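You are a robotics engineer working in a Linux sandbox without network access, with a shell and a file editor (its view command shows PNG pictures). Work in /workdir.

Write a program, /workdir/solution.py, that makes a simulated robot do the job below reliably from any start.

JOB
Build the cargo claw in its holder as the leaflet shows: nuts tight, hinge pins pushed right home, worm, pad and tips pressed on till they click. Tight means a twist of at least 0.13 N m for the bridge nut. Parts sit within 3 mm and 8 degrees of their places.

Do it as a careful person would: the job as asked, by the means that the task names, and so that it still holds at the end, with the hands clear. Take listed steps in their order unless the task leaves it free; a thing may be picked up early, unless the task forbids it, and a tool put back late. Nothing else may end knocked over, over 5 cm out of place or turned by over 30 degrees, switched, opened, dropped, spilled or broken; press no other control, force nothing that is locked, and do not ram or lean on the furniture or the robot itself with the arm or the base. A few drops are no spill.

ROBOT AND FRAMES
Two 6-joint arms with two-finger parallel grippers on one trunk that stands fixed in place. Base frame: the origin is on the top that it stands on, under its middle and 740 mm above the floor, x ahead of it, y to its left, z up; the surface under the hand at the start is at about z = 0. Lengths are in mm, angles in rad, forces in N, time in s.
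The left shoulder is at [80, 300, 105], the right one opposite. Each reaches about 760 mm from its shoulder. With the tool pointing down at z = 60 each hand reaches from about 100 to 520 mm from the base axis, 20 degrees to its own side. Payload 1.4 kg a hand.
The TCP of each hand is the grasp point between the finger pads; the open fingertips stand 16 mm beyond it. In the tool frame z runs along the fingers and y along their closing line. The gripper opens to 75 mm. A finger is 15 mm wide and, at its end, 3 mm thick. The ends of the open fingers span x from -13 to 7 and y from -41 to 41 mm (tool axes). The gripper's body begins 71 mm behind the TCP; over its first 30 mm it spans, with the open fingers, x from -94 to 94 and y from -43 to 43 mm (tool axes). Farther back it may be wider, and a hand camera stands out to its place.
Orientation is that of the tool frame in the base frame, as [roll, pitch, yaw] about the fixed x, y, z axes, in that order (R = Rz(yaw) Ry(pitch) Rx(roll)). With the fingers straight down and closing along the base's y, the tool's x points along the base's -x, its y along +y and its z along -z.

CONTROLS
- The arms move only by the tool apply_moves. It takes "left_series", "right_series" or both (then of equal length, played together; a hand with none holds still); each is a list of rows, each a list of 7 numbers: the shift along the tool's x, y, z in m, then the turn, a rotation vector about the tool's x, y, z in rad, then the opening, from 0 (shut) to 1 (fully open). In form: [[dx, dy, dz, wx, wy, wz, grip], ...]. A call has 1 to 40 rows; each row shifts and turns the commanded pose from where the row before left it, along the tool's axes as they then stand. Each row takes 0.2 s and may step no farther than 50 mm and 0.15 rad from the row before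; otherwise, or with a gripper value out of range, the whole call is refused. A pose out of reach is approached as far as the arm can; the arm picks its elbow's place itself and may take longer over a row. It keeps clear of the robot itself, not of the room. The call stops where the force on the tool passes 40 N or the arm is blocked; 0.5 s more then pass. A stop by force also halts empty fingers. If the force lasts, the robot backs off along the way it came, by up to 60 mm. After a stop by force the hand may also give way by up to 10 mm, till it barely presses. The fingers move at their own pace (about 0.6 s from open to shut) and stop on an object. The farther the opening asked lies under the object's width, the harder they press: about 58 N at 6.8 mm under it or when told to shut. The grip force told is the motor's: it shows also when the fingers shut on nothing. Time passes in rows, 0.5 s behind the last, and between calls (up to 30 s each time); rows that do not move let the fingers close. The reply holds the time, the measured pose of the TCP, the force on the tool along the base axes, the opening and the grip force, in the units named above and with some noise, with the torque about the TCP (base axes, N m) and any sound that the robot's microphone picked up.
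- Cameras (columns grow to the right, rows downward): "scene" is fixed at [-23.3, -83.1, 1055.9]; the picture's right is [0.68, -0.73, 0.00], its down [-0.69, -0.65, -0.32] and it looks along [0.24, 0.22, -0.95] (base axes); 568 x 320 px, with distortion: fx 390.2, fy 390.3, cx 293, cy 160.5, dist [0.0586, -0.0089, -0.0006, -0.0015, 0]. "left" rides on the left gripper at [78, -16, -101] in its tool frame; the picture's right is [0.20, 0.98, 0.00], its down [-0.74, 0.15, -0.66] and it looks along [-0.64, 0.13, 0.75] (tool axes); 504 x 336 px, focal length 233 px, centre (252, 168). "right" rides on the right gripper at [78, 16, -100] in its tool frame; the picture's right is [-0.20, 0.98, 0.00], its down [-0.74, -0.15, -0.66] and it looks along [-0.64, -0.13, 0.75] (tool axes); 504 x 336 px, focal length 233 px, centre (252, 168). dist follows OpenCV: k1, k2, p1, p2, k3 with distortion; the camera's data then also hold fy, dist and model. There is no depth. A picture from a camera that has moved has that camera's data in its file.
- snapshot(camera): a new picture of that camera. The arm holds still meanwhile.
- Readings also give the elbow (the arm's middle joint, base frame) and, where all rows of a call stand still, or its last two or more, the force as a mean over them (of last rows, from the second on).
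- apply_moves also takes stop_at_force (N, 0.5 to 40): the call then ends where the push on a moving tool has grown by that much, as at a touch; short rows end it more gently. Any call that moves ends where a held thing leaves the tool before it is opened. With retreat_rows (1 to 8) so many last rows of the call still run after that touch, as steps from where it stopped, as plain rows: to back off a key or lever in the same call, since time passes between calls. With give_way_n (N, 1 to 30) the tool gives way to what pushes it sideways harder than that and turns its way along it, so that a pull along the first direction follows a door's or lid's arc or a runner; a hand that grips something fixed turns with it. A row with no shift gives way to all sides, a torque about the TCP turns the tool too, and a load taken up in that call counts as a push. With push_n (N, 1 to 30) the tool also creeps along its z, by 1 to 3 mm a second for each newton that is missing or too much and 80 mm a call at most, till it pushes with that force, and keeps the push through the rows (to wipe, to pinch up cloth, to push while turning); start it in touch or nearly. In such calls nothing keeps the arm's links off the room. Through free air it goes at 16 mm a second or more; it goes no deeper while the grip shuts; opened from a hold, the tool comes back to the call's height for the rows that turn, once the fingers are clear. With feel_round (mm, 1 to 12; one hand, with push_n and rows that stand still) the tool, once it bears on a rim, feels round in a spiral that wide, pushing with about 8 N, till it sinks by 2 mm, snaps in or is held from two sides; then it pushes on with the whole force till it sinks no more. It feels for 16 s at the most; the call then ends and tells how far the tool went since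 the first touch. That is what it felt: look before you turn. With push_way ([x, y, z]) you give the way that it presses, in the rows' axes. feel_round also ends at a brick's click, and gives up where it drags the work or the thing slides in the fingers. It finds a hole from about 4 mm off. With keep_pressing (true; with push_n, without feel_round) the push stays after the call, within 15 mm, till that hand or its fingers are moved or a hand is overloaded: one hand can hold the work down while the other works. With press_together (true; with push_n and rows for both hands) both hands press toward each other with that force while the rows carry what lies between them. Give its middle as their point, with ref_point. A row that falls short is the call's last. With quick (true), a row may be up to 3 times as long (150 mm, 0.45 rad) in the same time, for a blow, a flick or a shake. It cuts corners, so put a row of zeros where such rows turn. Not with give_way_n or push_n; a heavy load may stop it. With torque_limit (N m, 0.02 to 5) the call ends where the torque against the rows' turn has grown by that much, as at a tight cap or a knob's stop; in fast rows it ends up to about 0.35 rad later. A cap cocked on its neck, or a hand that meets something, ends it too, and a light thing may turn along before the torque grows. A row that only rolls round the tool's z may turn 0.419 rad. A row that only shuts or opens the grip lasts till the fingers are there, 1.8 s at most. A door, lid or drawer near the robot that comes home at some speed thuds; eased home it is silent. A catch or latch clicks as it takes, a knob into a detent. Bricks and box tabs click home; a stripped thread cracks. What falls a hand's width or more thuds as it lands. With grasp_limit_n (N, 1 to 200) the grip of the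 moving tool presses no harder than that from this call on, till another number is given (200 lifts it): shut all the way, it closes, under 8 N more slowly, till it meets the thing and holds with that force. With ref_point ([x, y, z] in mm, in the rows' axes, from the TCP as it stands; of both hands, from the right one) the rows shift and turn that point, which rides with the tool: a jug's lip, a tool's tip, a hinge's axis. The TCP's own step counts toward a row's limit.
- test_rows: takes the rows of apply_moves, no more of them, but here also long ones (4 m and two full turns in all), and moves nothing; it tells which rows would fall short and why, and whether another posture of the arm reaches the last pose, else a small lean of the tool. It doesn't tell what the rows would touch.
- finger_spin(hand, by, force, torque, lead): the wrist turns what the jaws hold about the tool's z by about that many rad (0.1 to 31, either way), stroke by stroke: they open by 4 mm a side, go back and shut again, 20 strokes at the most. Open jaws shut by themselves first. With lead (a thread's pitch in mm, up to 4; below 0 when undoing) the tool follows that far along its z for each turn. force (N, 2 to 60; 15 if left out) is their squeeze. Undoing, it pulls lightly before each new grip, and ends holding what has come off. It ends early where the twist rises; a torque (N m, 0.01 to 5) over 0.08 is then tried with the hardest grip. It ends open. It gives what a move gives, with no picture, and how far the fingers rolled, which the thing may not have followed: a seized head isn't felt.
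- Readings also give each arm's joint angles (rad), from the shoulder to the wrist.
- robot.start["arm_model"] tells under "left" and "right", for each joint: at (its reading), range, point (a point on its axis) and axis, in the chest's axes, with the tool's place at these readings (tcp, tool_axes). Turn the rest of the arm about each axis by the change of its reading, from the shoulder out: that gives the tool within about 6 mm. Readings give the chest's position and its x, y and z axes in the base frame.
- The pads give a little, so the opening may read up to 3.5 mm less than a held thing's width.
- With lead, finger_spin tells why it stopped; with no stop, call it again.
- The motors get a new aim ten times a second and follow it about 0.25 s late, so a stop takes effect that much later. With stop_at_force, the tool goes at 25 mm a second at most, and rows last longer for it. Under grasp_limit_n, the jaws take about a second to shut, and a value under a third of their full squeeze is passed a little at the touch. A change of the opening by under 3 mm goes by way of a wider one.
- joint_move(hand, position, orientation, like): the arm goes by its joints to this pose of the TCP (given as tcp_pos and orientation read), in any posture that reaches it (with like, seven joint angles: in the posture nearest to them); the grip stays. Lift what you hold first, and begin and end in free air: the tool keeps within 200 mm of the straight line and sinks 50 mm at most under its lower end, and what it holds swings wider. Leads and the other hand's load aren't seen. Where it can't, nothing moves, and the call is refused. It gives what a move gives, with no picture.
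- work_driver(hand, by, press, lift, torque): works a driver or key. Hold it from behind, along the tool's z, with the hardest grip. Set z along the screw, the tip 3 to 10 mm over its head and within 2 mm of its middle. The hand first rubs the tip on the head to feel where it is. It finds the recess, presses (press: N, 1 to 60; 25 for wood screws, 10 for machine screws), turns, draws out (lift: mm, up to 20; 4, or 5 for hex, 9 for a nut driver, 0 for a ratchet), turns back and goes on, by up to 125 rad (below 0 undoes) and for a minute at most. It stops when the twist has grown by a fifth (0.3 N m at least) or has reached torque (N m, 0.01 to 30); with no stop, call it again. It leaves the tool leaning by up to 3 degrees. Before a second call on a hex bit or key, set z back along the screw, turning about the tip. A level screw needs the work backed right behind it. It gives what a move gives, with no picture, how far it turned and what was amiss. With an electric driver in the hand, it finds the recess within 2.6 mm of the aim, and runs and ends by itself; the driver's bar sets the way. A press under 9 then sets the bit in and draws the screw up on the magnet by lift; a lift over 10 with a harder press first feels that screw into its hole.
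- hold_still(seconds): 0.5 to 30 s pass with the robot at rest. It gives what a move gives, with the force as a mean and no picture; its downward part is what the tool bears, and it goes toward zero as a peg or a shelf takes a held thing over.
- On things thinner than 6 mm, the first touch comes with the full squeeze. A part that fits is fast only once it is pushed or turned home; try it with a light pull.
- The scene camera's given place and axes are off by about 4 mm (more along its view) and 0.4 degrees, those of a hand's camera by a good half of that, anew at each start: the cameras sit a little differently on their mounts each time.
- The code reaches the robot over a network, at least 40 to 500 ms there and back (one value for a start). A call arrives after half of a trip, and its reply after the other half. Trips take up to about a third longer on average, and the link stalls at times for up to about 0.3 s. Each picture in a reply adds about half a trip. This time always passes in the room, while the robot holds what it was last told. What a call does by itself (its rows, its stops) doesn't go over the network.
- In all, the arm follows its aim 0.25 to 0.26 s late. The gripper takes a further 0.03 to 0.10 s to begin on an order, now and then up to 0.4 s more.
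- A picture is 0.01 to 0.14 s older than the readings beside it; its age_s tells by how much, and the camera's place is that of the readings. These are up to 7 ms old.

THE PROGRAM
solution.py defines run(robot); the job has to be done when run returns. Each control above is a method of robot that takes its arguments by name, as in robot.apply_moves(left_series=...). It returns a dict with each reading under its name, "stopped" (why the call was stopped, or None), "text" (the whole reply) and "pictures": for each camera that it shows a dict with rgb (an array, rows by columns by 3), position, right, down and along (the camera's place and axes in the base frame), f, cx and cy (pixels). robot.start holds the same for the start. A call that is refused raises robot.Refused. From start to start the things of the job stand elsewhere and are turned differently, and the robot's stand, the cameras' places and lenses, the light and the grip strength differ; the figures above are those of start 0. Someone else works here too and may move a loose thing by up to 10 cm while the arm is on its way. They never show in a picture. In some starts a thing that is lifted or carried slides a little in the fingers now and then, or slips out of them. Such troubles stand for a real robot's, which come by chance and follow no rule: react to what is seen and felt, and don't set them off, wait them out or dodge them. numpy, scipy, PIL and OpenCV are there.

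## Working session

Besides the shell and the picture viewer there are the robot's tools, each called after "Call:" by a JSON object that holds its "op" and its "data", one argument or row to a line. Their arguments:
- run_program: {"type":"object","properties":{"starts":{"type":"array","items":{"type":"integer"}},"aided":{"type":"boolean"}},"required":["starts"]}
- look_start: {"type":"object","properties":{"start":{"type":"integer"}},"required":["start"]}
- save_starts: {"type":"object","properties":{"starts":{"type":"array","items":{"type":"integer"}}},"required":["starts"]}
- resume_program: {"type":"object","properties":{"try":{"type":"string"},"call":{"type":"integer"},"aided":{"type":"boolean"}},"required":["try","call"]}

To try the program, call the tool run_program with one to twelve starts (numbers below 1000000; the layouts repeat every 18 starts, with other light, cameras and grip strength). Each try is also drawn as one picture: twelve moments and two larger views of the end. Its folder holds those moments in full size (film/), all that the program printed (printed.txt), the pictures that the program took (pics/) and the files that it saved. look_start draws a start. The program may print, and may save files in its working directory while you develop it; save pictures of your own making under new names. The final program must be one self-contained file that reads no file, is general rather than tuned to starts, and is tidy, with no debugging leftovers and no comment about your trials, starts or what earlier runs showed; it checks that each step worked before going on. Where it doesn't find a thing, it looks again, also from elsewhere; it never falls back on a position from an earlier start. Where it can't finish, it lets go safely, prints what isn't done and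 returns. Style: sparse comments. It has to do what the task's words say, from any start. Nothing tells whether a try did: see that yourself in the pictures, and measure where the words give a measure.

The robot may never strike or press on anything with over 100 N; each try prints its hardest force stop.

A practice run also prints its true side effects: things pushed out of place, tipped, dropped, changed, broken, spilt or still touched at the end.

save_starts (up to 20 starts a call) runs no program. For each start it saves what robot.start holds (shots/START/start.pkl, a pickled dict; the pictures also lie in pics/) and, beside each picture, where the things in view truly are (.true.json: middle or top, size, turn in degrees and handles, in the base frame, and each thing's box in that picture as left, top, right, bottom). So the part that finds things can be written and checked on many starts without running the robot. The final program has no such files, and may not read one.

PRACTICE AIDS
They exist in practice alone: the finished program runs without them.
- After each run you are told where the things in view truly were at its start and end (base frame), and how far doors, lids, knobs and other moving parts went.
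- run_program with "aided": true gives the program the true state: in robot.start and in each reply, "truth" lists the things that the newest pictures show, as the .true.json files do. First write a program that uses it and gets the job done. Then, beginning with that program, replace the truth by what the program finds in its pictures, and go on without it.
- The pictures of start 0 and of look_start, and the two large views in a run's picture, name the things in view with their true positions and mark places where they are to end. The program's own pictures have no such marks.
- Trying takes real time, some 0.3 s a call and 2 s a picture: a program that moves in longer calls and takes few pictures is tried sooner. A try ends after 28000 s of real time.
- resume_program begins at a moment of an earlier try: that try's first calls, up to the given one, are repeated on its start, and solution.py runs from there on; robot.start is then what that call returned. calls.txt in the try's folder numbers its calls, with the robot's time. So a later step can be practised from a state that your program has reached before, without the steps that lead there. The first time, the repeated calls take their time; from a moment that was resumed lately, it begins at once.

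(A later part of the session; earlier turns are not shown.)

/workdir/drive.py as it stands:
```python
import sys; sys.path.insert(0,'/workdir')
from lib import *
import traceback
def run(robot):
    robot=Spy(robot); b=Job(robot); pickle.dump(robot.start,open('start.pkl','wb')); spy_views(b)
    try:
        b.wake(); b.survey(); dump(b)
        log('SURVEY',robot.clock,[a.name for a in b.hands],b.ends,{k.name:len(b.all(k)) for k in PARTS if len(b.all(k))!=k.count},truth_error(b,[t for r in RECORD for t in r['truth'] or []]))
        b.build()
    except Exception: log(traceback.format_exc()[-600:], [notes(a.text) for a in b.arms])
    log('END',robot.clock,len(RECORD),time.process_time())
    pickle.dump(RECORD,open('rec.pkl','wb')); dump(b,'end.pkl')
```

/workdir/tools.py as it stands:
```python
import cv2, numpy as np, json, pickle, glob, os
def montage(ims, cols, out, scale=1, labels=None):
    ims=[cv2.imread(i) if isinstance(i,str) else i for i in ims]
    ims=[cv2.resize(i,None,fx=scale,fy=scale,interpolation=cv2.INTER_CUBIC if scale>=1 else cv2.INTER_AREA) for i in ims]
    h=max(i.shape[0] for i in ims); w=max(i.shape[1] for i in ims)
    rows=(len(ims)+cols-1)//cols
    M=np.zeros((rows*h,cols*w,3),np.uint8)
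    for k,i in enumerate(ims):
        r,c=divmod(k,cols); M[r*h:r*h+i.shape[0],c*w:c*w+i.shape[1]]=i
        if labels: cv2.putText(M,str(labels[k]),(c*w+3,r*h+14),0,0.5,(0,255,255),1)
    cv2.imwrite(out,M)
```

```bash
cd /workdir && wc -l src/*.py lib.py drive.py fake.py
```

```text
   113 src/a_math.py
   171 src/b_solid.py
   193 src/c_fit.py
   386 src/d_arm.py
   132 src/e_parts.py
   248 src/f_world.py
    77 src/g_space.py
   168 src/h_bench.py
   140 src/i_plan.py
   260 src/j_hand.py
   130 src/k_job.py
   146 lib.py
    12 drive.py
    43 fake.py
  2219 total
```

```bash
cd /workdir && cat src/a_math.py src/b_solid.py src/c_fit.py
```

```text
import itertools
import re
from collections import namedtuple
from functools import cached_property

import cv2
import numpy as np
from numpy.linalg import inv, norm
from scipy.sparse.csgraph import dijkstra
from scipy.spatial import ConvexHull
from scipy.spatial.transform import Rotation

cv2.setNumThreads(1)
rad = np.radians
UP = np.array([0.0, 0.0, 1.0])


# ---------------------------------------------------------------- frames

def skew(v):
    return np.array([[0, -v[2], v[1]], [v[2], 0, -v[0]], [-v[1], v[0], 0]], float)


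def rot(v):
    t = norm(v)
    if t < 1e-12:
        return np.eye(3)
    K = skew(np.asarray(v) / t)
    return np.eye(3) + np.sin(t) * K + (1 - np.cos(t)) * K @ K


def rotvec(R):
    w = np.array([R[2, 1] - R[1, 2], R[0, 2] - R[2, 0], R[1, 0] - R[0, 1]]) / 2
    s, c = norm(w), (R[0, 0] + R[1, 1] + R[2, 2] - 1) / 2
    if c < -0.95:
        return Rotation.from_matrix(R).as_rotvec()
    return w if s < 1e-9 else w * np.arctan2(s, c) / s


def frame(R, p=(0, 0, 0)):
    T = np.zeros(np.broadcast_shapes(np.shape(R)[:-2], np.shape(p)[:-1]) + (4, 4))
    T[..., :3, :3], T[..., :3, 3], T[..., 3, 3] = R, p, 1
    return T


def shift(x=0, y=0, z=0):
    return frame(np.eye(3), (x, y, z))


def spin(axis, a):
    """Rotations about a coordinate axis, for one angle or many."""
    R, i, j = np.zeros(np.shape(a) + (3, 3)), (axis + 1) % 3, (axis + 2) % 3
    R[..., axis, axis] = 1
    R[..., i, i] = R[..., j, j] = np.cos(a)
    R[..., j, i], R[..., i, j] = np.sin(a), -np.sin(a)
    return R


def turn_x(deg):
    return frame(spin(0, rad(deg)))


def turn_y(deg):
    return frame(spin(1, rad(deg)))


def turn_z(deg):
    return frame(spin(2, rad(deg)))


def moved(T, d):
    return frame(T[..., :3, :3], T[..., :3, 3] + d)


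def apply(T, X):
    X = np.asarray(X, float)
    return X @ np.swapaxes(T[..., :3, :3], -1, -2) + (T[..., :3, 3] if X.ndim == 1 else T[..., None, :3, 3])


def twist(x):
    return frame(rot(x[3:]), x[:3])


def untwist(T):
    return np.concatenate([T[:3, 3], rotvec(T[:3, :3])])


def adjoint(T):
    A = np.zeros((6, 6))
    A[:3, :3] = A[3:, 3:] = T[:3, :3]
    A[:3, 3:] = skew(T[:3, 3]) @ T[:3, :3]
    return A


def spread(mm, deg):
    """Covariance of a pose from its spreads along and about its own axes."""
    return np.diag(np.r_[np.ones(3) * mm, rad(np.ones(3) * deg)] ** 2)


def yaw_of(T):
    return np.degrees(np.arctan2(T[1, 0], T[0, 0]))


def wrap(deg, period=360):
    return (deg + period / 2) % period - period / 2


def unit(v):
    return np.asarray(v, float) / max(norm(v), 1e-12)


def angle(a, b):
    return np.degrees(np.arccos(np.clip(unit(a) @ unit(b), -1, 1)))
# ---------------------------------------------------------------- shapes made of convex solids

# Mean and spread of each tint in log brightness, red over blue and green over both, with the table as reference.
TINTS = {
    "table": ((4.92, -0.24, 0.024), (0.17, 0.035, 0.015)), "dark": ((4.05, -0.12, 0), (0.33, 0.08, 0.04)),
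    "light": ((5.15, -0.04, 0.01), (0.25, 0.06, 0.02)), "blue": ((4.5, -0.95, -0.02), (0.4, 0.28, 0.07)),
    "purple": ((4.25, -0.43, -0.33), (0.3, 0.12, 0.13)), "red": ((4.4, 0.8, -0.35), (0.25, 0.25, 0.08)),
    "orange": ((4.55, 1.2, 0.12), (0.4, 0.35, 0.1)), "brass": ((4.65, 0.55, 0.07), (0.35, 0.13, 0.05)),
    "wood": ((4.75, 0.3, 0.06), (0.2, 0.08, 0.025)), "other": ((4.6, 0.3, 0.3), (0.6, 0.9, 0.5)),
}
# Typical colour of each material, whether its brightness can be relied on, and the tints that it may show.
MATERIALS = {
    "table": ((118, 138, 153), 1, "table"), "plate": ((165, 163, 163), 0, "light"), "grey": ((72, 73, 76), 1, "dark"),
    "black": ((42, 42, 43), 1, "dark"), "hole": ((22, 22, 24), 1, "dark blue brass"), "jaw": ((48, 48, 48), 1, "dark"),
    "steel": ((170, 172, 175), 0, "light table"), "post": ((95, 98, 103), 0, "dark light"),
    "brass": ((130, 100, 50), 0, "brass wood"), "red": ((140, 38, 32), 1, "red"),
    "orange": ((170, 82, 14), 1, "orange"), "blue": ((45, 85, 160), 1, "blue"),
    "purple": ((75, 35, 115), 1, "purple"), "cream": ((160, 155, 140), 0, "light"),
    "white": ((160, 159, 153), 0, "light"), "wood": ((140, 112, 75), 0, "wood brass"),
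    "bright": ((215, 215, 215), 1, "light"), "mirror": ((130, 145, 158), 0, "table light dark"),
}
MATERIAL = {name: k for k, name in enumerate(MATERIALS)}
CHANNELS = np.array([[1 / 3, 1 / 3, 1 / 3], [0.6, 0, -0.6], [-0.35, 0.7, -0.35]], np.float32)
COLOUR = np.array([colour for colour, _, _ in MATERIALS.values()]) @ CHANNELS.T
STEADY = np.array([steady for _, steady, _ in MATERIALS.values()], bool)


def tint_set(names):
    return np.array([tint in names.split() for tint in TINTS])


SHOWS = np.array([tint_set(names) for _, _, names in MATERIALS.values()])


def loft(*layers):
    """Vertices of a convex solid from (outline, height) layers."""
    return np.vstack([np.c_[outline, np.full(len(outline), z)] for outline, z in layers])


def circle(r, x=0, y=0, n=24):
    a = np.arange(n) * 2 * np.pi / n
    return np.c_[x + 1.003 * r * np.cos(a), y + 1.003 * r * np.sin(a)]


def rect(x0, x1, y0, y1, r=0):
    if not r:
        return np.array([[x0, y0], [x1, y0], [x1, y1], [x0, y1]], float)
    corners = ((x1 - r, y1 - r), (x0 + r, y1 - r), (x0 + r, y0 + r), (x1 - r, y0 + r))
    return np.array([[x + r * np.cos(a), y + r * np.sin(a)] for k, (x, y) in enumerate(corners)
                     for a in rad(90 * k + np.linspace(0, 90, 5))])


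def box(x0, x1, y0, y1, z0, z1, r=0):
    return loft((rect(x0, x1, y0, y1, r), z0), (rect(x0, x1, y0, y1, r), z1))


def rod(r, z0, z1, x=0, y=0):
    return loft((circle(r, x, y), z0), (circle(r, x, y), z1))


def slab(outline, y0, y1):
    """An outline in the x-z plane, drawn out along y."""
    return loft((np.array(outline, float), y0), (np.array(outline, float), y1))[:, [0, 2, 1]]


def placed(T, solids):
    return [(apply(T, V), material) for V, material in solids]


class Shape:
    """A union of convex solids, with the edges that a camera can see of it."""

    def __init__(self, solids):
        self.solids = solids
        self.V = np.vstack([V for V, _ in solids])
        self.material = np.array([MATERIAL[m] for _, m in solids])
        planes, ends, normals, owner, first = [], [], [], [], 0
        for k, (V, _) in enumerate(solids):
            hull = ConvexHull(V)
            eq = hull.equations
            planes.append(eq[np.unique(eq.round(4) + 0.0, axis=0, return_index=True)[1]])
            for a, b in zip(*np.nonzero(hull.neighbors > np.arange(len(eq))[:, None])):
                pair = eq[[a, hull.neighbors[a, b]], :3]
                if pair[0] @ pair[1] < 0.99999:
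                    ends.append(np.delete(hull.simplices[a], b) + first)
                    normals.append(pair)
                    owner.append(k)
            first += len(V)
        self.ends, self.normals, self.owner = np.array(ends), np.array(normals), np.array(owner)
        self.sharp = (self.normals[:, 0] * self.normals[:, 1]).sum(1) < 0.88
        self.count = np.array([len(p) for p in planes])
        self.first = np.cumsum(self.count) - self.count
        self.planes = np.vstack(planes)
        self.low = np.array([V.min(0) for V, _ in solids])
        self.high = np.array([V.max(0) for V, _ in solids])
        self.middle = (self.low + self.high) / 2
        self.radius = norm(self.high - self.low, axis=1) / 2

    def _faces_of(self, body):
        n = self.count[body]
        starts = np.cumsum(n) - n
        return np.arange(n.sum()) + np.repeat(self.first[body] - starts, n), n, starts

    def cast(self, T, rays):
        """Depth, solid and normal of the first hits of camera rays; T places the shape in the camera."""
        eye, D = -T[:3, :3].T @ T[:3, 3], rays @ T[:3, :3]
        C = self.middle - eye
        reach = np.sqrt(np.maximum((C * C).sum(1) - self.radius ** 2, 0))
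        reach[reach == 0] = -np.inf
        ray, body = np.nonzero((D / norm(D, axis=1)[:, None]) @ C.T > reach)
        depth, solid, normal = np.full(len(D), np.inf), np.zeros(len(D), int), np.zeros((len(D), 3))
        if not len(ray):
            return depth, solid, normal
        face, n, starts = self._faces_of(body)
        slope = np.einsum("ij,ij->i", self.planes[face, :3], np.repeat(D[ray], n, axis=0)) + 1e-12
        t = -(self.planes[:, :3] @ eye + self.planes[:, 3])[face] / slope
        enter = np.where(slope < 0, t, -np.inf)
        near = np.maximum.reduceat(enter, starts)
        far = np.minimum.reduceat(np.where(slope > 0, t, np.inf), starts)
        entry = np.maximum.reduceat(np.where(enter == np.repeat(near, n), face, 0), starts)
        hit = np.flatnonzero((near < far) & (near > 5))
        hit = hit[np.argsort(-near[hit])]
        depth[ray[hit]], solid[ray[hit]] = near[hit], body[hit]
        normal[ray[hit]] = self.planes[entry[hit], :3] @ T[:3, :3].T
        return depth, solid, normal

    def distance(self, X, limit=20.0):
        """Least signed distance of points from the shape (never overestimated), up to limit."""
        X = X[((X > self.low.min(0) - limit) & (X < self.high.max(0) + limit)).all(1)]
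        outside = np.maximum(np.maximum(self.low - X[:, None], X[:, None] - self.high), 0)
        outside = np.sqrt((outside * outside).sum(2))
        point, body = np.nonzero(outside < limit)
        if not len(point):
            return limit
        face, n, starts = self._faces_of(body)
        d = np.einsum("ij,ij->i", self.planes[face, :3], np.repeat(X[point], n, axis=0)) + self.planes[face, 3]
        d = np.maximum.reduceat(d, starts)
        return min(limit, np.where(d > 0, np.maximum(d, outside[point, body]), d).min())

    def edge_points(self, T, focal, step):
        """Edge numbers and fractions of points about step pixels apart on edges that face the camera."""
        eye = -T[:3, :3].T @ T[:3, 3]
        A, B = self.V[self.ends[:, 0]], self.V[self.ends[:, 1]]
        front = np.einsum("ekj,ej->ek", self.normals, eye - A) > 0
        edge = np.flatnonzero((front[:, 0] != front[:, 1]) | (front[:, 0] & self.sharp))
        view = (A[edge] + B[edge]) / 2 - eye
        length = focal * norm(np.cross(B[edge] - A[edge], view), axis=1) / (view * view).sum(1)
        n = np.floor(np.minimum(length / step, 200) + edge * 0.618 % 1).astype(int)
        k = np.arange(n.sum()) - np.repeat(np.cumsum(n) - n, n)
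        return np.repeat(edge, n), (k + 0.5) / np.repeat(n, n)


def lathe(*layers, x=0, y=0):
    """A convex body of revolution from (radius, height) pairs."""
    return loft(*[(circle(r, x, y), z) for r, z in layers])


def square(half):
    return rect(-half, half, -half, half)


def surface(solids, step):
    """Points about step apart on the surfaces of solids."""
    points = [V for V, _ in solids]
    for V, _ in solids:
        for a, b, c in V[ConvexHull(V).simplices]:
            n = int(1.5 * max(norm(a - b), norm(b - c), norm(c - a)) / step) + 1
            i, j = np.triu_indices(n + 1)
            points.append(a + np.outer(i / n, b - a) + np.outer(1 - j / n, c - a))
    X = np.vstack(points)
    return X[np.unique(np.round(X / step), axis=0, return_index=True)[1]]
# ---------------------------------------------------------------- fitting shapes to pictures

class Picture:
    """One picture of a hand camera, with its colour gradients."""

    def __init__(self, data):
        self.rgb = np.asarray(data["rgb"], np.uint8)
        self.f = float(data["f"])
        self.centre = np.array([data["cx"], data["cy"]], float) - 0.5
        self.size = np.array(self.rgb.shape[1::-1])
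        self.smooth = cv2.GaussianBlur(self.rgb.astype(np.float32) @ CHANNELS.T, (0, 0), 0.6)
        gain = (110 / (cv2.blur(self.smooth[..., 0], (9, 9)) + 30))[..., None] ** 0.6 / 32
        self.gx = cv2.Scharr(self.smooth, -1, 1, 0) * gain
        self.gy = cv2.Scharr(self.smooth, -1, 0, 1) * gain
        self.floor = max(1.2, 1.6 * float(np.median(norm(self.gx[::3, ::3], axis=2))))

    def project(self, X):
        return self.f * X[..., :2] / np.maximum(X[..., 2:], 1e-3) + self.centre

    def rays(self, uv):
        return np.concatenate([(uv - self.centre) / self.f, np.ones(np.shape(uv)[:-1] + (1,))], -1)

    def inside(self, uv, margin=3):
        return ((uv > margin) & (uv < self.size - 1 - margin)).all(-1)

    @cached_property
    def direction_maps(self):
        """Evidence of an edge across each of eight directions."""
        xx, xy, yy = (np.einsum("ijk,ijk->ij", *pair) for pair in itertools.combinations_with_replacement((self.gx, self.gy), 2))
        turns = np.arange(8, dtype=np.float32) * np.float32(np.pi / 4)
        across = [np.sqrt(abs(xx + yy + (xx - yy) * np.cos(a) + 2 * xy * np.sin(a)) / 2) for a in turns]
        excess = [np.maximum(across[k] - across[k - 4] - 0.5 * self.floor, 0) for k in range(8)]
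        return [cv2.GaussianBlur(s / (s + 5), (0, 0), 1.0) for s in excess]

    @cached_property
    def tints(self):
        """The tint number of each pixel. The table is the bluest of the large light areas."""
        rgb = cv2.GaussianBlur(self.rgb.astype(np.float32), (0, 0), 0.7)
        sample = rgb[::4, ::4][rgb[::4, ::4, 1] > min(75, rgb[::4, ::4, 1].mean())] + 1
        warmth = np.log(sample[:, 0] / sample[:, 2])
        mode = np.percentile(warmth, 8, method="nearest")
        for _ in range(3):
            near = abs(warmth - mode) < 0.05
            mode = warmth[near].mean()
        rgb *= np.float32(MATERIALS["table"][0] / np.median(sample[near], axis=0))
        r, g, b = cv2.split(np.log(rgb + 12))
        traits = (r + g + b) / 3, r - b, g - (r + b) / 2
        return np.argmin([np.log(1 + sum(((t - m) / s) ** 2 for t, m, s in zip(traits, mean, sd)) / 5)
                          + float(np.log(sd).sum()) / 4 for mean, sd in TINTS.values()], axis=0)

    def window(self, X, most=900):
        """An even grid of pixels over some points and their surroundings."""
        uv = self.project(X)
        rim = 4 + 0.1 * np.ptp(uv, axis=0).max()
        low, high = (np.clip(end, 0, self.size).astype(int) for end in (uv.min(0) - rim, uv.max(0) + rim + 1))
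        step = int(np.sqrt(np.prod(high - low) / most)) + 1
        return np.moveaxis(np.mgrid[low[0]:high[0]:step, low[1]:high[1]:step], 0, -1)


def grown(mask, by):
    """A mask widened by so many pixels, or narrowed if by is below zero."""
    change = cv2.dilate if by > 0 else cv2.erode
    return change(mask.astype(np.uint8), np.ones((2 * abs(by) + 1,) * 2, np.uint8)) > 0


def first_hits(items, rays):
    """Depth, item number, solid, material and normal of what camera rays meet among (shape, pose) items."""
    n = len(rays)
    depth, item, solid = np.full(n, np.inf), np.full(n, -1), np.zeros(n, int)
    material, normal = np.zeros(n, int), np.zeros((n, 3))
    for k, (shape, T) in enumerate(items):
        d, s, nrm = shape.cast(T, rays)
        m = d < depth
        depth[m], item[m], solid[m], material[m], normal[m] = d[m], k, s[m], shape.material[s[m]], nrm[m]
    return depth, item, solid, material, normal


class Outline:
    """The visible edge points of a shape at a pose, and the edges that the picture has near them."""

    def __init__(self, pic, shape, T, others=(), step=2.5):
        self.pic = pic
        edge, t = shape.edge_points(T, pic.f, step)
        A, B = shape.V[shape.ends[edge, 0]], shape.V[shape.ends[edge, 1]]
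        X = A + (B - A) * t[:, None]
        P = apply(T, X)
        uv = pic.project(P)
        d = pic.project(apply(T, X + (B - A) * 0.01)) - uv
        n = np.c_[-d[:, 1], d[:, 0]] / (norm(d, axis=1)[:, None] + 1e-12)
        keep = np.flatnonzero(pic.inside(uv) & (P[:, 2] > 20))
        edge, t, X, P, uv, n = (a[keep] for a in (edge, t, X, P, uv, n))
        hits = first_hits([(shape, T), *others], pic.rays(np.vstack([uv - 0.5 * n, uv + 0.5 * n])))
        depth, item, solid, material, normal = (a.reshape(2, len(uv), *a.shape[1:]) for a in hits)
        z = P[:, 2]
        own = (item == 0) & (solid == shape.owner[edge]) & (depth < z * 1.04)
        hidden = ((depth < z * 0.985) & ~own).any(0)
        depth = np.minimum(depth, 1e4)
        crease = (normal[0] * normal[1]).sum(1) < 0.85
        differs = material[0] != material[1]
        seen = own.any(0) & ~hidden & (differs | crease | (abs(depth[0] - depth[1]) > 0.05 * z))
        self.edge, self.t, self.X, self.uv, self.n = (a[seen] for a in (edge, t, X, uv, n))
        material = material[:, seen]
        self.rim = (item[0] != item[1])[seen]
        self.weight = np.where(differs[seen], 1.0, 0.6)
        self.change = COLOUR[material[1]] - COLOUR[material[0]]
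        sure = np.where(STEADY[material].all(0), 25, 75)
        self.change[abs(self.change[:, 0]) < sure, 0] = 0
        self.change[norm(self.change, axis=1) < 18] = 0

    def __len__(self):
        return len(self.X)

    def best_shifts(self, reach, count=1):
        """Whole-pixel shifts that lay the outline best on the picture's edges, with their scores."""
        maps, total = self.pic.direction_maps, np.zeros((2 * reach + 1,) * 2, np.float32)
        maps = [cv2.copyMakeBorder(m, *[reach] * 4, cv2.BORDER_CONSTANT, value=0.1) for m in maps]
        way = np.round(np.arctan2(self.n[:, 1], self.n[:, 0]) * 8 / np.pi).astype(int) % 8
        for (u, v), k, w in zip(np.round(self.uv).astype(int), way, self.weight):
            total += np.float32(w) * maps[k][v:v + 2 * reach + 1, u:u + 2 * reach + 1]
        peaks = np.argwhere(total >= cv2.dilate(total, np.ones((7, 7), np.uint8)))
        peaks = peaks[np.argsort(-total[peaks[:, 0], peaks[:, 1]])[:count]]
        return [(np.array([u, v]) - reach, total[v, u] / self.weight.sum()) for v, u in peaks]

    def search(self, reach):
        """Finds the edge candidates along each normal."""
        pic, s = self.pic, np.arange(-reach, reach + 0.1, 0.5)
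        at = (self.uv[:, None] + self.n[:, None] * s[None, :, None]).astype(np.float32)
        gx, gy = (cv2.remap(g, at, None, cv2.INTER_CUBIC, borderMode=cv2.BORDER_CONSTANT) for g in (pic.gx, pic.gy))
        nx, ny = self.n[:, :1, None], self.n[:, 1:, None]
        g = gx * nx + gy * ny
        size, stray = norm(g, axis=2), norm(gy * nx - gx * ny, axis=2)
        e = self.change / (norm(self.change, axis=1)[:, None] + 1e-9)
        g[self.change[:, 0] == 0, :, 0] *= 0.25
        agree = np.einsum("ijk,ik->ij", g, e) / (norm(g, axis=2) + 1e-9)
        gate = np.where(self.change.any(1)[:, None], np.clip((agree + 0.3) / 0.7, 0.03, 1), 1)
        left, mid, right = size[:, :-2], size[:, 1:-1], size[:, 2:]
        strength = np.maximum(mid - 0.8 * stray[:, 1:-1] - 0.7 * pic.floor, 0)
        strength = strength / (strength + 4) * gate[:, 1:-1] * ((mid >= left) & (mid > right))
        offset = s[1:-1] + 0.25 * (left - right) / np.minimum(left - 2 * mid + right, -1e-6)
        top = np.argsort(-strength, axis=1)[:, :4]
        self.strength = np.take_along_axis(strength, top, 1)
        self.offset = np.clip(np.take_along_axis(offset, top, 1), -reach, reach)

    def match(self, T, sigma):
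        """Residuals, their weights and their derivatives by a twist of the shape."""
        P = apply(T, self.X)
        gap = self.offset - ((self.pic.project(P) - self.uv) * self.n).sum(1)[:, None]
        like = self.strength * np.exp(-0.5 * (gap / sigma) ** 2)
        share = like / (like.sum(1)[:, None] + 0.12)
        w = share.sum(1)
        residual = (share * gap).sum(1) / (w + 1e-9)
        g = np.c_[self.n, -(self.n * P[:, :2]).sum(1) / P[:, 2]] * (self.pic.f / P[:, 2:]) @ T[:3, :3]
        return residual, w * self.weight, np.c_[g, np.cross(self.X, g)]


class Fit:
    """A shape's pose in the camera, refined from a prior (T0, cov) by the picture's edges."""

    def __init__(self, pic, shape, T0, cov, others=(), start=None, rounds=(3.0, 1.5), step=2.5, noise=0.8):
        prior = inv(cov)
        self.T = T0 if start is None else start
        self.score, self.count, self.info, self.surprise = 0.0, 0, np.zeros((6, 6)), 0.0
        for wide in rounds:
            line = self.line = Outline(pic, shape, self.T, others, step)
            if len(line) < 6:
                self.score = 0.0
                return
            line.search(2 * wide + 1)
            for sigma in np.geomspace(wide, max(0.7, wide / 2.5), 6):
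                r, w, J = line.match(self.T, sigma)
                self.info = J.T @ (J * w[:, None]) / noise ** 2
                pull = J.T @ (w * r) / noise ** 2 - prior @ untwist(inv(T0) @ self.T)
                self.T = self.T @ twist(np.linalg.solve(self.info + prior, pull))
            self.residual, self.w, _ = line.match(self.T, 0.7)
            self.score, self.count = self.w.sum() / line.weight.sum(), len(line)
        off = untwist(inv(T0) @ self.T)
        self.surprise = float(np.sqrt(off @ prior @ off))
        self.cov = inv(self.info + prior)


def search_fit(pic, shape, T0, cov, others=(), reach=20, tries=2, step=2.5):
    """Like Fit, but first slides the outline over the picture by up to reach pixels."""
    line = Outline(pic, shape, T0, others, 1.6 * step)
    if len(line) < 6:
        return Fit(pic, shape, T0, cov, others, step=step)
    line.search(2)
    J = line.match(T0, 1)[2]
    gain = np.linalg.solve(J.T @ J + inv(cov), J.T @ line.n)
    fits, shifts = [], line.best_shifts(int(reach), tries)
    for d, score in shifts:
        if score > 0.8 * shifts[0][1]:
            fits.append(Fit(pic, shape, T0, cov, others, T0 @ twist(gain @ d), (4.0, 2.5, 1.3), step))
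    return max(fits, key=lambda f: f.score - 0.01 * f.surprise)
```

```bash
cd /workdir && cat src/d_arm.py
```

```text
# ---------------------------------------------------------------- the arms

class Setback(Exception):
    """A step went wrong in a way that a fresh look and another try may mend."""


class Belief:
    """Mean and covariance of all the small unknowns: the arms' errors and the poses of things."""

    def __init__(self):
        self.x, self.P = np.zeros(0), np.zeros((0, 0))

    def add(self, mean, sd):
        first = len(self.x)
        self.x = np.r_[self.x, np.ones(6) * mean]
        self.P = np.pad(self.P, (0, 6))
        self.P[first:, first:] = np.diag((np.ones(6) * sd) ** 2)
        return slice(first, first + 6)

    def reset(self, block, cov):
        self.x[block] = self.P[block] = self.P[:, block] = 0
        self.P[block, block] = cov

    def fade(self, block, keep, sd):
        self.x[block] *= keep
        self.P[block] *= keep
        self.P[:, block] *= keep
        self.P[block, block] += np.diag(sd ** 2) * (1 - keep ** 2)

    def loosen(self, block, cov):
        self.P[block, block] += cov

    def tie(self, block, H):
        """Adds H @ x to a block."""
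        F = np.eye(len(self.x))
        F[block] += H
        self.x, self.P = F @ self.x, F @ self.P @ F.T

    def learn(self, h, change, sd):
        """Takes in one reading, which puts h @ x higher by change."""
        gain = self.P @ h / (h @ self.P @ h + sd ** 2)
        self.x += gain * change
        self.P -= np.outer(gain, h @ self.P)

    def absorb(self, H, before, change, after):
        """Takes in that H @ x has moved by change and its covariance has shrunk from before to after."""
        K = np.linalg.solve(before, H @ self.P).T
        self.x += K @ change
        self.P -= K @ (before - after) @ K.T
        self.P = (self.P + self.P.T) / 2


class Linkage:
    """An arm's kinematics. Its angles are heading, shoulder, elbow, wrist pitch, wrist tilt and roll."""

    def __init__(self, model, chest):
        real = [i for i, (low, high) in enumerate(model["range"]) if high > low]
        at, span, P, A = (np.array(model[k], float)[real] for k in ("at", "range", "point", "axis"))
        P += chest
        tool = frame(Rotation.from_matrix(np.array(model["tool_axes"]).T).as_matrix(), np.add(model["tcp"], chest))
        wrist = P[5] + unit(A[5]) * ((P[4] - P[5]) @ unit(A[5]))
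        ahead = np.cross(A[1], UP)
        self.base = P[0] * [1, 1, 0]
        plane = (np.array([P[1], P[2], P[3], wrist]) - self.base) @ np.array([ahead, UP]).T
        self.shoulder, self.lengths = plane[0], norm(np.diff(plane, axis=0), axis=1)
        self.wrist = apply(inv(tool), wrist)
        now = self.solve(tool)
        signs = np.sign((self.chain(now)[2] * A).sum(1))
        self.limits = np.sort(now[:, None] + signs[:, None] * (span - at[:, None]))
        self.limits[2, 0] = 0.12

    def points(self, q):
        """Shoulder, elbow, wrist pitch joint and wrist, for one set of angles or many."""
        pitch = np.cumsum(q[..., 1:4], axis=-1)
        steps = np.stack([np.sin(pitch), np.cos(pitch)], -1) * self.lengths[:, None]
        r, z = np.moveaxis(self.shoulder + np.cumsum(np.insert(steps, 0, 0, axis=-2), axis=-2), -1, 0)
        return self.base + np.stack([r * np.cos(q[..., :1]), r * np.sin(q[..., :1]), z], -1)

    def pose(self, q):
        R = spin(2, q[..., 0]) @ spin(1, q[..., 1:4].sum(-1)) @ spin(0, q[..., 4]) @ spin(2, q[..., 5])
        return frame(R, self.points(q)[..., 3, :] - R @ self.wrist)

    def chain(self, q):
        """The tool's pose, and a point and the axis of each joint."""
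        T, P, M = self.pose(q), self.points(q), spin(2, q[0]) @ spin(1, q[1:4].sum())
        return T, np.vstack([self.base, P, P[3]]), np.array([UP, M[:, 1], M[:, 1], M[:, 1], M[:, 0], T[:3, 2]])

    def solve(self, T):
        """Angles for one or many tool poses; nan where the arm is too short."""
        R = T[..., :3, :3]
        W = T[..., :3, 3] + R @ self.wrist - self.base
        heading = np.arctan2(W[..., 1], W[..., 0])
        c, s = np.cos(heading)[..., None], np.sin(heading)[..., None]
        ahead, side = c * R[..., 0, :] + s * R[..., 1, :], c * R[..., 1, :] - s * R[..., 0, :]
        pitch = np.arctan2(ahead[..., 2], R[..., 2, 2]) % (2 * np.pi)
        r = np.hypot(W[..., 0], W[..., 1]) - self.shoulder[0] - self.lengths[2] * np.sin(pitch)
        z = W[..., 2] - self.shoulder[1] - self.lengths[2] * np.cos(pitch)
        a, b = self.lengths[:2]
        bend = (r * r + z * z - a * a - b * b) / (2 * a * b)
        elbow = np.arccos(np.where(abs(bend) < 1, bend, np.nan))
        shoulder = np.arctan2(r, z) - np.arctan2(b * np.sin(elbow), a + b * np.cos(elbow))
        return np.stack([heading, shoulder, elbow, pitch - shoulder - elbow, -np.arcsin(np.clip(side[..., 2], -1, 1)),
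                         np.arctan2(side[..., 0], side[..., 1])], -1)

    def room(self, q):
        """How far the angles keep from the joints' ends."""
        return np.nan_to_num(np.minimum(q - self.limits[:, 0], self.limits[:, 1] - q).min(-1), nan=-1)

    @staticmethod
    def load(q):
        """Rough torques of the arm's own weight, in N m."""
        upper, fore, hand = np.moveaxis(np.sin(np.cumsum(q[..., 1:4], axis=-1)), -1, 0)
        wrist = hand * (1.0 + 0.5 * np.cos(q[..., 4]))
        tilt = 0.5 * np.sin(q[..., 4]) * np.cos(q[..., 1:4].sum(-1))
        return np.stack([0 * tilt, 8.6 * upper + 5.2 * fore + wrist, 5.2 * fore + wrist, wrist, tilt, 0 * tilt], -1)


def camera_pose(data):
    axes = np.array([data["right"], data["down"], data["along"]]).T
    return frame(Rotation.from_matrix(axes).as_matrix(), data["position"])


class Arm:
    """One arm: where it truly is, and how to move it in spite of its soft, sticky joints."""

    DRIFT = np.array([1.5, 1.5, 2, 3, 3, 3]) / 1000
    FLEX = np.array([1, 1.35, 2, 6, 14, 10]) / 1000
    HOME = shift(338, 0, 115) @ turn_y(180)
    STIFFNESS = np.array([80, 80, 80, 10, 10, 10])
    WIDEST = 75.0

    def __init__(self, robot, name, belief):
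        self.robot, self.name, self.belief = robot, name, belief
        self.link = Linkage(robot.start["arm_model"][name], np.array(robot.start["chest position"], float))
        self.offset = belief.add(np.array([0, 0, 10, 14, 0, 0]) / 1000, np.array([25, 12, 15, 30, 32, 30]) / 1000)
        self.play = belief.add(np.array([-3, -1, -0.5, -1.5, -2, -3]) / 1000, np.array([1, 0.7, 0.7, 1.5, 1.5, 2]) / 1000)
        self.sag = belief.add(np.array([0, 0.3, 0, 6, 14, 0]) / 1000, np.array([0, 0.7, 0.9, 2, 4, 0]) / 1000)
        self.drift, self.flex, self.strain = belief.add(0, self.DRIFT), belief.add(0, self.FLEX / 2), np.zeros(6)
        self.stand = belief.add(0, np.array([1, 1, 1.5, 0.004, 0.005, 0.001]))
        self.mount = belief.add(0, np.array([1.8, 1.8, 3, 0.005, 0.005, 0.005]))
        self.way, self.q, self.held = np.zeros(6), self.link.solve(moved(self.HOME, self.link.base)), None
        # The readings are zeroed at the home pose: there the joints' errors leave the TCP in place.
        T, G = self.place()
        G[:, self.stand] = G[:, self.drift] = 0
        belief.tie(self.stand, np.vstack([skew(T[:3, 3]) @ G[3:] - G[:3], 0 * G[3:]]))
        self.q = None
        self.lag = np.array([[5, 21, 16, 15, 13, 15], [3.5, 19, 15, 14, 12, 15]]) / 1000
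        self.read(robot.start)
        self.aim, self.opening, self.clicks = self.q.copy(), self.width, 0
        self.lens = inv(self.link.pose(self.q)) @ camera_pose(robot.start["pictures"][name])

    def read(self, reply):
        get = lambda key: np.array(reply[f"{self.name}_{key}"], float)
        self.note(frame(Rotation.from_euler("xyz", get("orientation")).as_matrix(), get("tcp_pos")))
        self.width, self.force, self.moment = float(get("grip_width")), get("contact_force"), get("moment")
        self.squeeze, self.text = float(get("finger_force")), reply["text"]
        strain = self.jacobian(self.tool()[:3, 3]).T @ np.r_[self.force / 1000, self.moment] * np.clip(norm(self.force) / 1.5 - 1.3, 0, 1)
        self.belief.fade(self.flex, np.exp(-norm(strain - self.strain)), self.FLEX / 2)
        self.strain = strain

    def note(self, T):
        q = self.link.solve(T)
        if self.q is not None:
            self.way = np.clip(self.way + (q - self.q) * (abs(q - self.q) > 0.001) / 0.003, -1, 1)
            self.belief.fade(self.drift, np.exp(-norm(q - self.q) / 0.5), self.DRIFT)
        self.q = q

    def bend(self, q):
        """How far the links stand from the readings q when the tool touches nothing."""
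        x = self.belief.x
        return x[self.offset] + x[self.drift] + x[self.play] * self.way + x[self.sag] * self.link.load(q)

    def true_angles(self):
        return self.q + self.bend(self.q) + (self.FLEX + self.belief.x[self.flex]) * self.strain

    def footing(self):
        return shift(*self.link.base) @ twist(self.belief.x[self.stand]) @ shift(*-self.link.base)

    def tool(self, q=None):
        return self.footing() @ self.link.pose(self.true_angles() if q is None else q + self.bend(q))

    def joints_for(self, T):
        """The readings at which the tool truly has the pose, or the poses, T."""
        q = self.link.solve(inv(self.footing()) @ T)
        return q - self.bend(q)

    def lens_pose(self):
        return self.lens @ twist(self.belief.x[self.mount])

    def place(self):
        """The tool's pose, and its world twist per change of the belief."""
        T, P, A = self.link.chain(self.true_angles())
        J, G = np.vstack([np.cross(P, A).T, A.T]), np.zeros((6, len(self.belief.x)))
        G[:, self.offset] = G[:, self.drift] = J
        G[:, self.play], G[:, self.sag] = J * self.way, J * self.link.load(self.q)
        G[:, self.flex] = J * self.strain
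        G[:, self.stand] = adjoint(shift(*self.link.base))
        return self.footing() @ T, G

    def camera(self):
        T, G = self.place()
        C = T @ self.lens_pose()
        G[:, self.mount] = adjoint(C)
        return C, G

    def jacobian(self, point):
        """Shift of a point that rides with the tool, and turn of the tool, per turn of each joint."""
        _, P, A = self.link.chain(self.true_angles())
        return np.vstack([np.cross(A, apply(inv(self.footing()), point) - P).T, A.T])

    def hear(self, reply):
        self.clicks += bool(re.search("heard:.*(snap|click)", reply.get("text", "")))
        if notes(reply.get("text", "")): log("    NOTE", self.name, notes(reply["text"]))  #dev
        return reply

    def snapshot(self):
        data = self.hear(self.robot.snapshot(camera=self.name))["pictures"][self.name]
        self.note(camera_pose(data) @ inv(self.lens))
        return Picture(data)

    def play_rows(self, rows, **options):
        reply = self.hear(self.robot.apply_moves(**{self.name + "_series": rows}, **options))
        self.read(reply)
        return not reply["stopped"] and "out of reach" not in reply["text"]

    def sync(self):
        """Makes the commanded pose known again, by setting it to where the arm stands."""
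        self.aim, T = self.within_limits(self.q), self.link.pose(self.within_limits(self.q))
        try:
            self.read(self.hear(self.robot.joint_move(hand=self.name, position=T[:3, 3].tolist(),
                                                      orientation=Rotation.from_matrix(T[:3, :3]).as_euler("xyz").tolist())))
        except self.robot.Refused as why:
            log("    SYNC refused", why)  #dev
            pass

    def rows(self, aims, opening):
        poses = self.link.pose(np.array([self.aim, *aims]))
        steps = [untwist(inv(a) @ b) for a, b in zip(poses, poses[1:])]
        return [[*(s[:3] / 1000).tolist(), *s[3:].tolist(), float(np.clip(opening / self.WIDEST, 0, 1))] for s in steps]

    def spaced(self, aims):
        """The aims, with more between them where a row would be too long."""
        out = []
        for a, b in zip([self.aim, *aims], aims):
            step = untwist(inv(self.link.pose(a)) @ self.link.pose(b))
            n = int(max(norm(step[:3]) / 44, norm(step[3:]) / 0.135)) + 1
            out += [a + (b - a) * k / n for k in range(1, n + 1)]
        return out

    def send(self, aims, opening=None):
        """Plays commanded angles as rows. Tells whether all of them ran."""
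        self.opening = self.opening if opening is None else opening
        aims = self.spaced(aims)
        for first in range(0, len(aims), 40):
            part = aims[first:first + 40]
            if not self.play_rows(self.rows(part, self.opening)):
                self.sync()
                return False
            self.aim = part[-1]
        return True

    def admits(self, q):
        """Whether the robot's own guard lets the arm come down to these angles."""
        above = np.r_[q[0], -0.2, 1.1, 1.6, q[4:]]
        rows = self.rows([*np.linspace(self.aim, above, 7)[1:], *np.linspace(above, q, 7)[1:]], self.opening)
        short = re.search(r"fall short: row ([\d, ]+)", self.robot.test_rows(**{self.name + "_series": rows})["text"])
        return not short or str(len(rows)) not in re.findall(r"\d+", short[1])

    def lead(self, change):
        """How far the aim must run ahead for the joints to move by change."""
        return np.where(change > 0, self.lag[1], self.lag[0]) * np.tanh(change / 0.002)

    def within_limits(self, q):
        return np.clip(q, self.link.limits[:, 0] + 0.004, self.link.limits[:, 1] - 0.004)

    def resample(self, path, speed):
        """Angles along a path from here, one a row, at about speed mm/s and easing out."""
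        dense = [self.q]
        for q in path:
            n = int(abs(q - dense[-1]).max() / 0.04) + 1
            dense += list(dense[-1] + (q - dense[-1]) * np.arange(1, n + 1)[:, None] / n)
        poses = self.link.pose(np.array(dense))
        steps = [untwist(inv(a) @ b) for a, b in zip(poses, poses[1:])]
        time = np.cumsum([0] + [max(norm(s[:3]) / speed, norm(s[3:]) / min(0.62, speed / 150)) + 1e-6 for s in steps])
        n = int(time[-1] / 0.2 + 0.8) + 1
        pace = np.minimum(np.minimum(np.arange(1, n + 1), np.arange(n, 0, -1)) / 1.7, 1)
        at = np.cumsum(pace) / pace.sum() * time[-1]
        return np.array([np.interp(at, time, joint) for joint in np.transpose(dense)]).T

    def follow(self, path, speed=190, opening=None, rest=1):
        """Moves through a list of angles, as they will be read."""
        path, start = self.resample(path, speed), self.q
        change = np.diff(np.vstack([start, path]), axis=0)
        aims = list(self.within_limits(path + self.lead(change)))
        if not self.send(aims + aims[-1:] * rest, opening):
            return False
        if norm(self.force) > 2.5:
            return True
        if rest and abs(self.aim - self.q).max() > 0.055:
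            log("    DESYNC", (self.aim - self.q) * 1000, self.force)  #dev
            self.sync()
            return True
        went = (abs(change[-1]) > 0.004) & (abs(path[-1] - start) > 0.03) & (abs(change[-1]) < 0.03) & (rest > 0)
        for j in np.flatnonzero(went):
            k = int(change[-1, j] > 0)
            self.lag[k, j] += 0.15 * np.clip(abs(self.aim[j] - self.q[j]) - self.lag[k, j], -0.008, 0.008)
        return True

    def line(self, goal, start=None):
        """Angles along a straight line to a true tool pose."""
        start = self.tool() if start is None else start
        step = untwist(inv(start) @ goal)
        n = int(norm(step[:3]) / 15 + norm(step[3:]) / 0.1) + 1
        return self.joints_for(np.array([start @ twist(step * k / n) for k in range(1, n + 1)]))

    def wait(self, rows=1, opening=None):
        return self.send([self.aim] * rows, opening)

    def shut(self, newtons=200):
        self.opening = 0
        self.play_rows(self.rows([self.aim] * 2, 0), grasp_limit_n=newtons)

    def strain_for(self, q, force, point):
        """How far the aim must lie past the angles q for a point that rides with the tool to press with a force."""
        T, P, A = self.link.chain(q)
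        return np.cross(A, apply(T, point) - P) @ force / 1000 * (1 / self.STIFFNESS + self.FLEX)

    def push(self, force, point, rows=3):
        """Presses with a force at a point that rides with the tool and bears on something."""
        q = self.joints_for(self.tool())
        change = self.strain_for(q, force, point)
        aim = self.within_limits(q + change + self.lead(change / 10))
        return self.send([self.aim + (aim - self.aim) * k / rows for k in range(1, rows + 1)] + [aim])

    def sweep(self, poses, force, point):
        """Goes through true tool poses, one a row, while pressing with a force."""
        Q = self.joints_for(poses)
        aims = Q + self.lead(np.diff(np.vstack([self.q, Q]), axis=0)) + [self.strain_for(q, force, point) for q in Q]
        return self.send([*self.within_limits(aims), self.within_limits(aims[-1])])

    def relax(self):
        """Takes the load off the tool."""
        q = self.joints_for(self.tool())
        aim = self.within_limits(q + 0.5 * self.lead(q - self.q))
        return self.send([(self.aim + aim) / 2, aim])

    def feel(self, way, mm, newtons):
        """Lets the robot feel round for a hole."""
        self.play_rows(self.rows([self.aim] * 5, self.opening), push_n=newtons, feel_round=mm,
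                       push_way=(self.link.pose(self.q)[:3, :3].T @ way).tolist())
        self.sync()

    def nudge(self, goal, point, tight):
        """One correction toward a tool pose, by the joints that will do it most exactly.

        tight holds the errors that count as one unit: a 3 x 3 weighting for the point (in tool axes)
        and an angle for the turn. Returns the error in such units before the correction."""
        T = self.tool()
        at = apply(T, point)
        weight = np.zeros((6, 6))
        weight[:3, :3], weight[3:, 3:] = tight[0], np.eye(3) / rad(tight[1])
        error = weight @ np.r_[apply(goal, point) - at, rotvec(goal[:3, :3] @ T[:3, :3].T)]
        if norm(error) < 1:
            return norm(error)
        J, best = weight @ self.jacobian(at), (np.inf, None)
        scatter = (J * J).sum(0) * (np.array([1.3, 4.5, 4.5, 2.4, 2, 6]) / 1000) ** 2
        for chosen in itertools.product((0, 1), repeat=6):
            part = J * chosen
            change = np.linalg.solve(part.T @ part + np.eye(6), part.T @ error)
            cost = norm(error - J @ change) ** 2 + 0.6 * scatter @ chosen
            if any(chosen) and cost < best[0] and self.link.room(self.q + change) > 0.005:
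                best = cost, change
        change, start = best[1], self.q
        if change is None or not self.send([self.within_limits(start + change + self.lead(4 * change))] * 2):
            raise Setback("the arm cannot get there")
        if norm(self.force) < 2.5:
            short = np.clip((start + change - self.q) * np.sign(change), -0.006, 0.006) * (abs(change) > 0.0007)
            self.lag[(change > 0) * 1, range(6)] += 0.3 * short
        log("      nudge %.1f" % norm(error), (change * 1000).round(1), ((self.q - start) * 1000).round(1))  #dev
        return norm(error)

    def settle(self, goal, point=(0, 0, 0), mm=0.5, slack=2.0, way=UP, deg=1.5, tries=6):
        """Trims the tool to within mm across way, slack along it, and deg. Tells whether it got there."""
        along = np.outer(way, way)
        tight = (np.eye(3) - along) / mm + along / slack, deg
        return any(self.nudge(goal, point, tight) < 1 for _ in range(tries))
```

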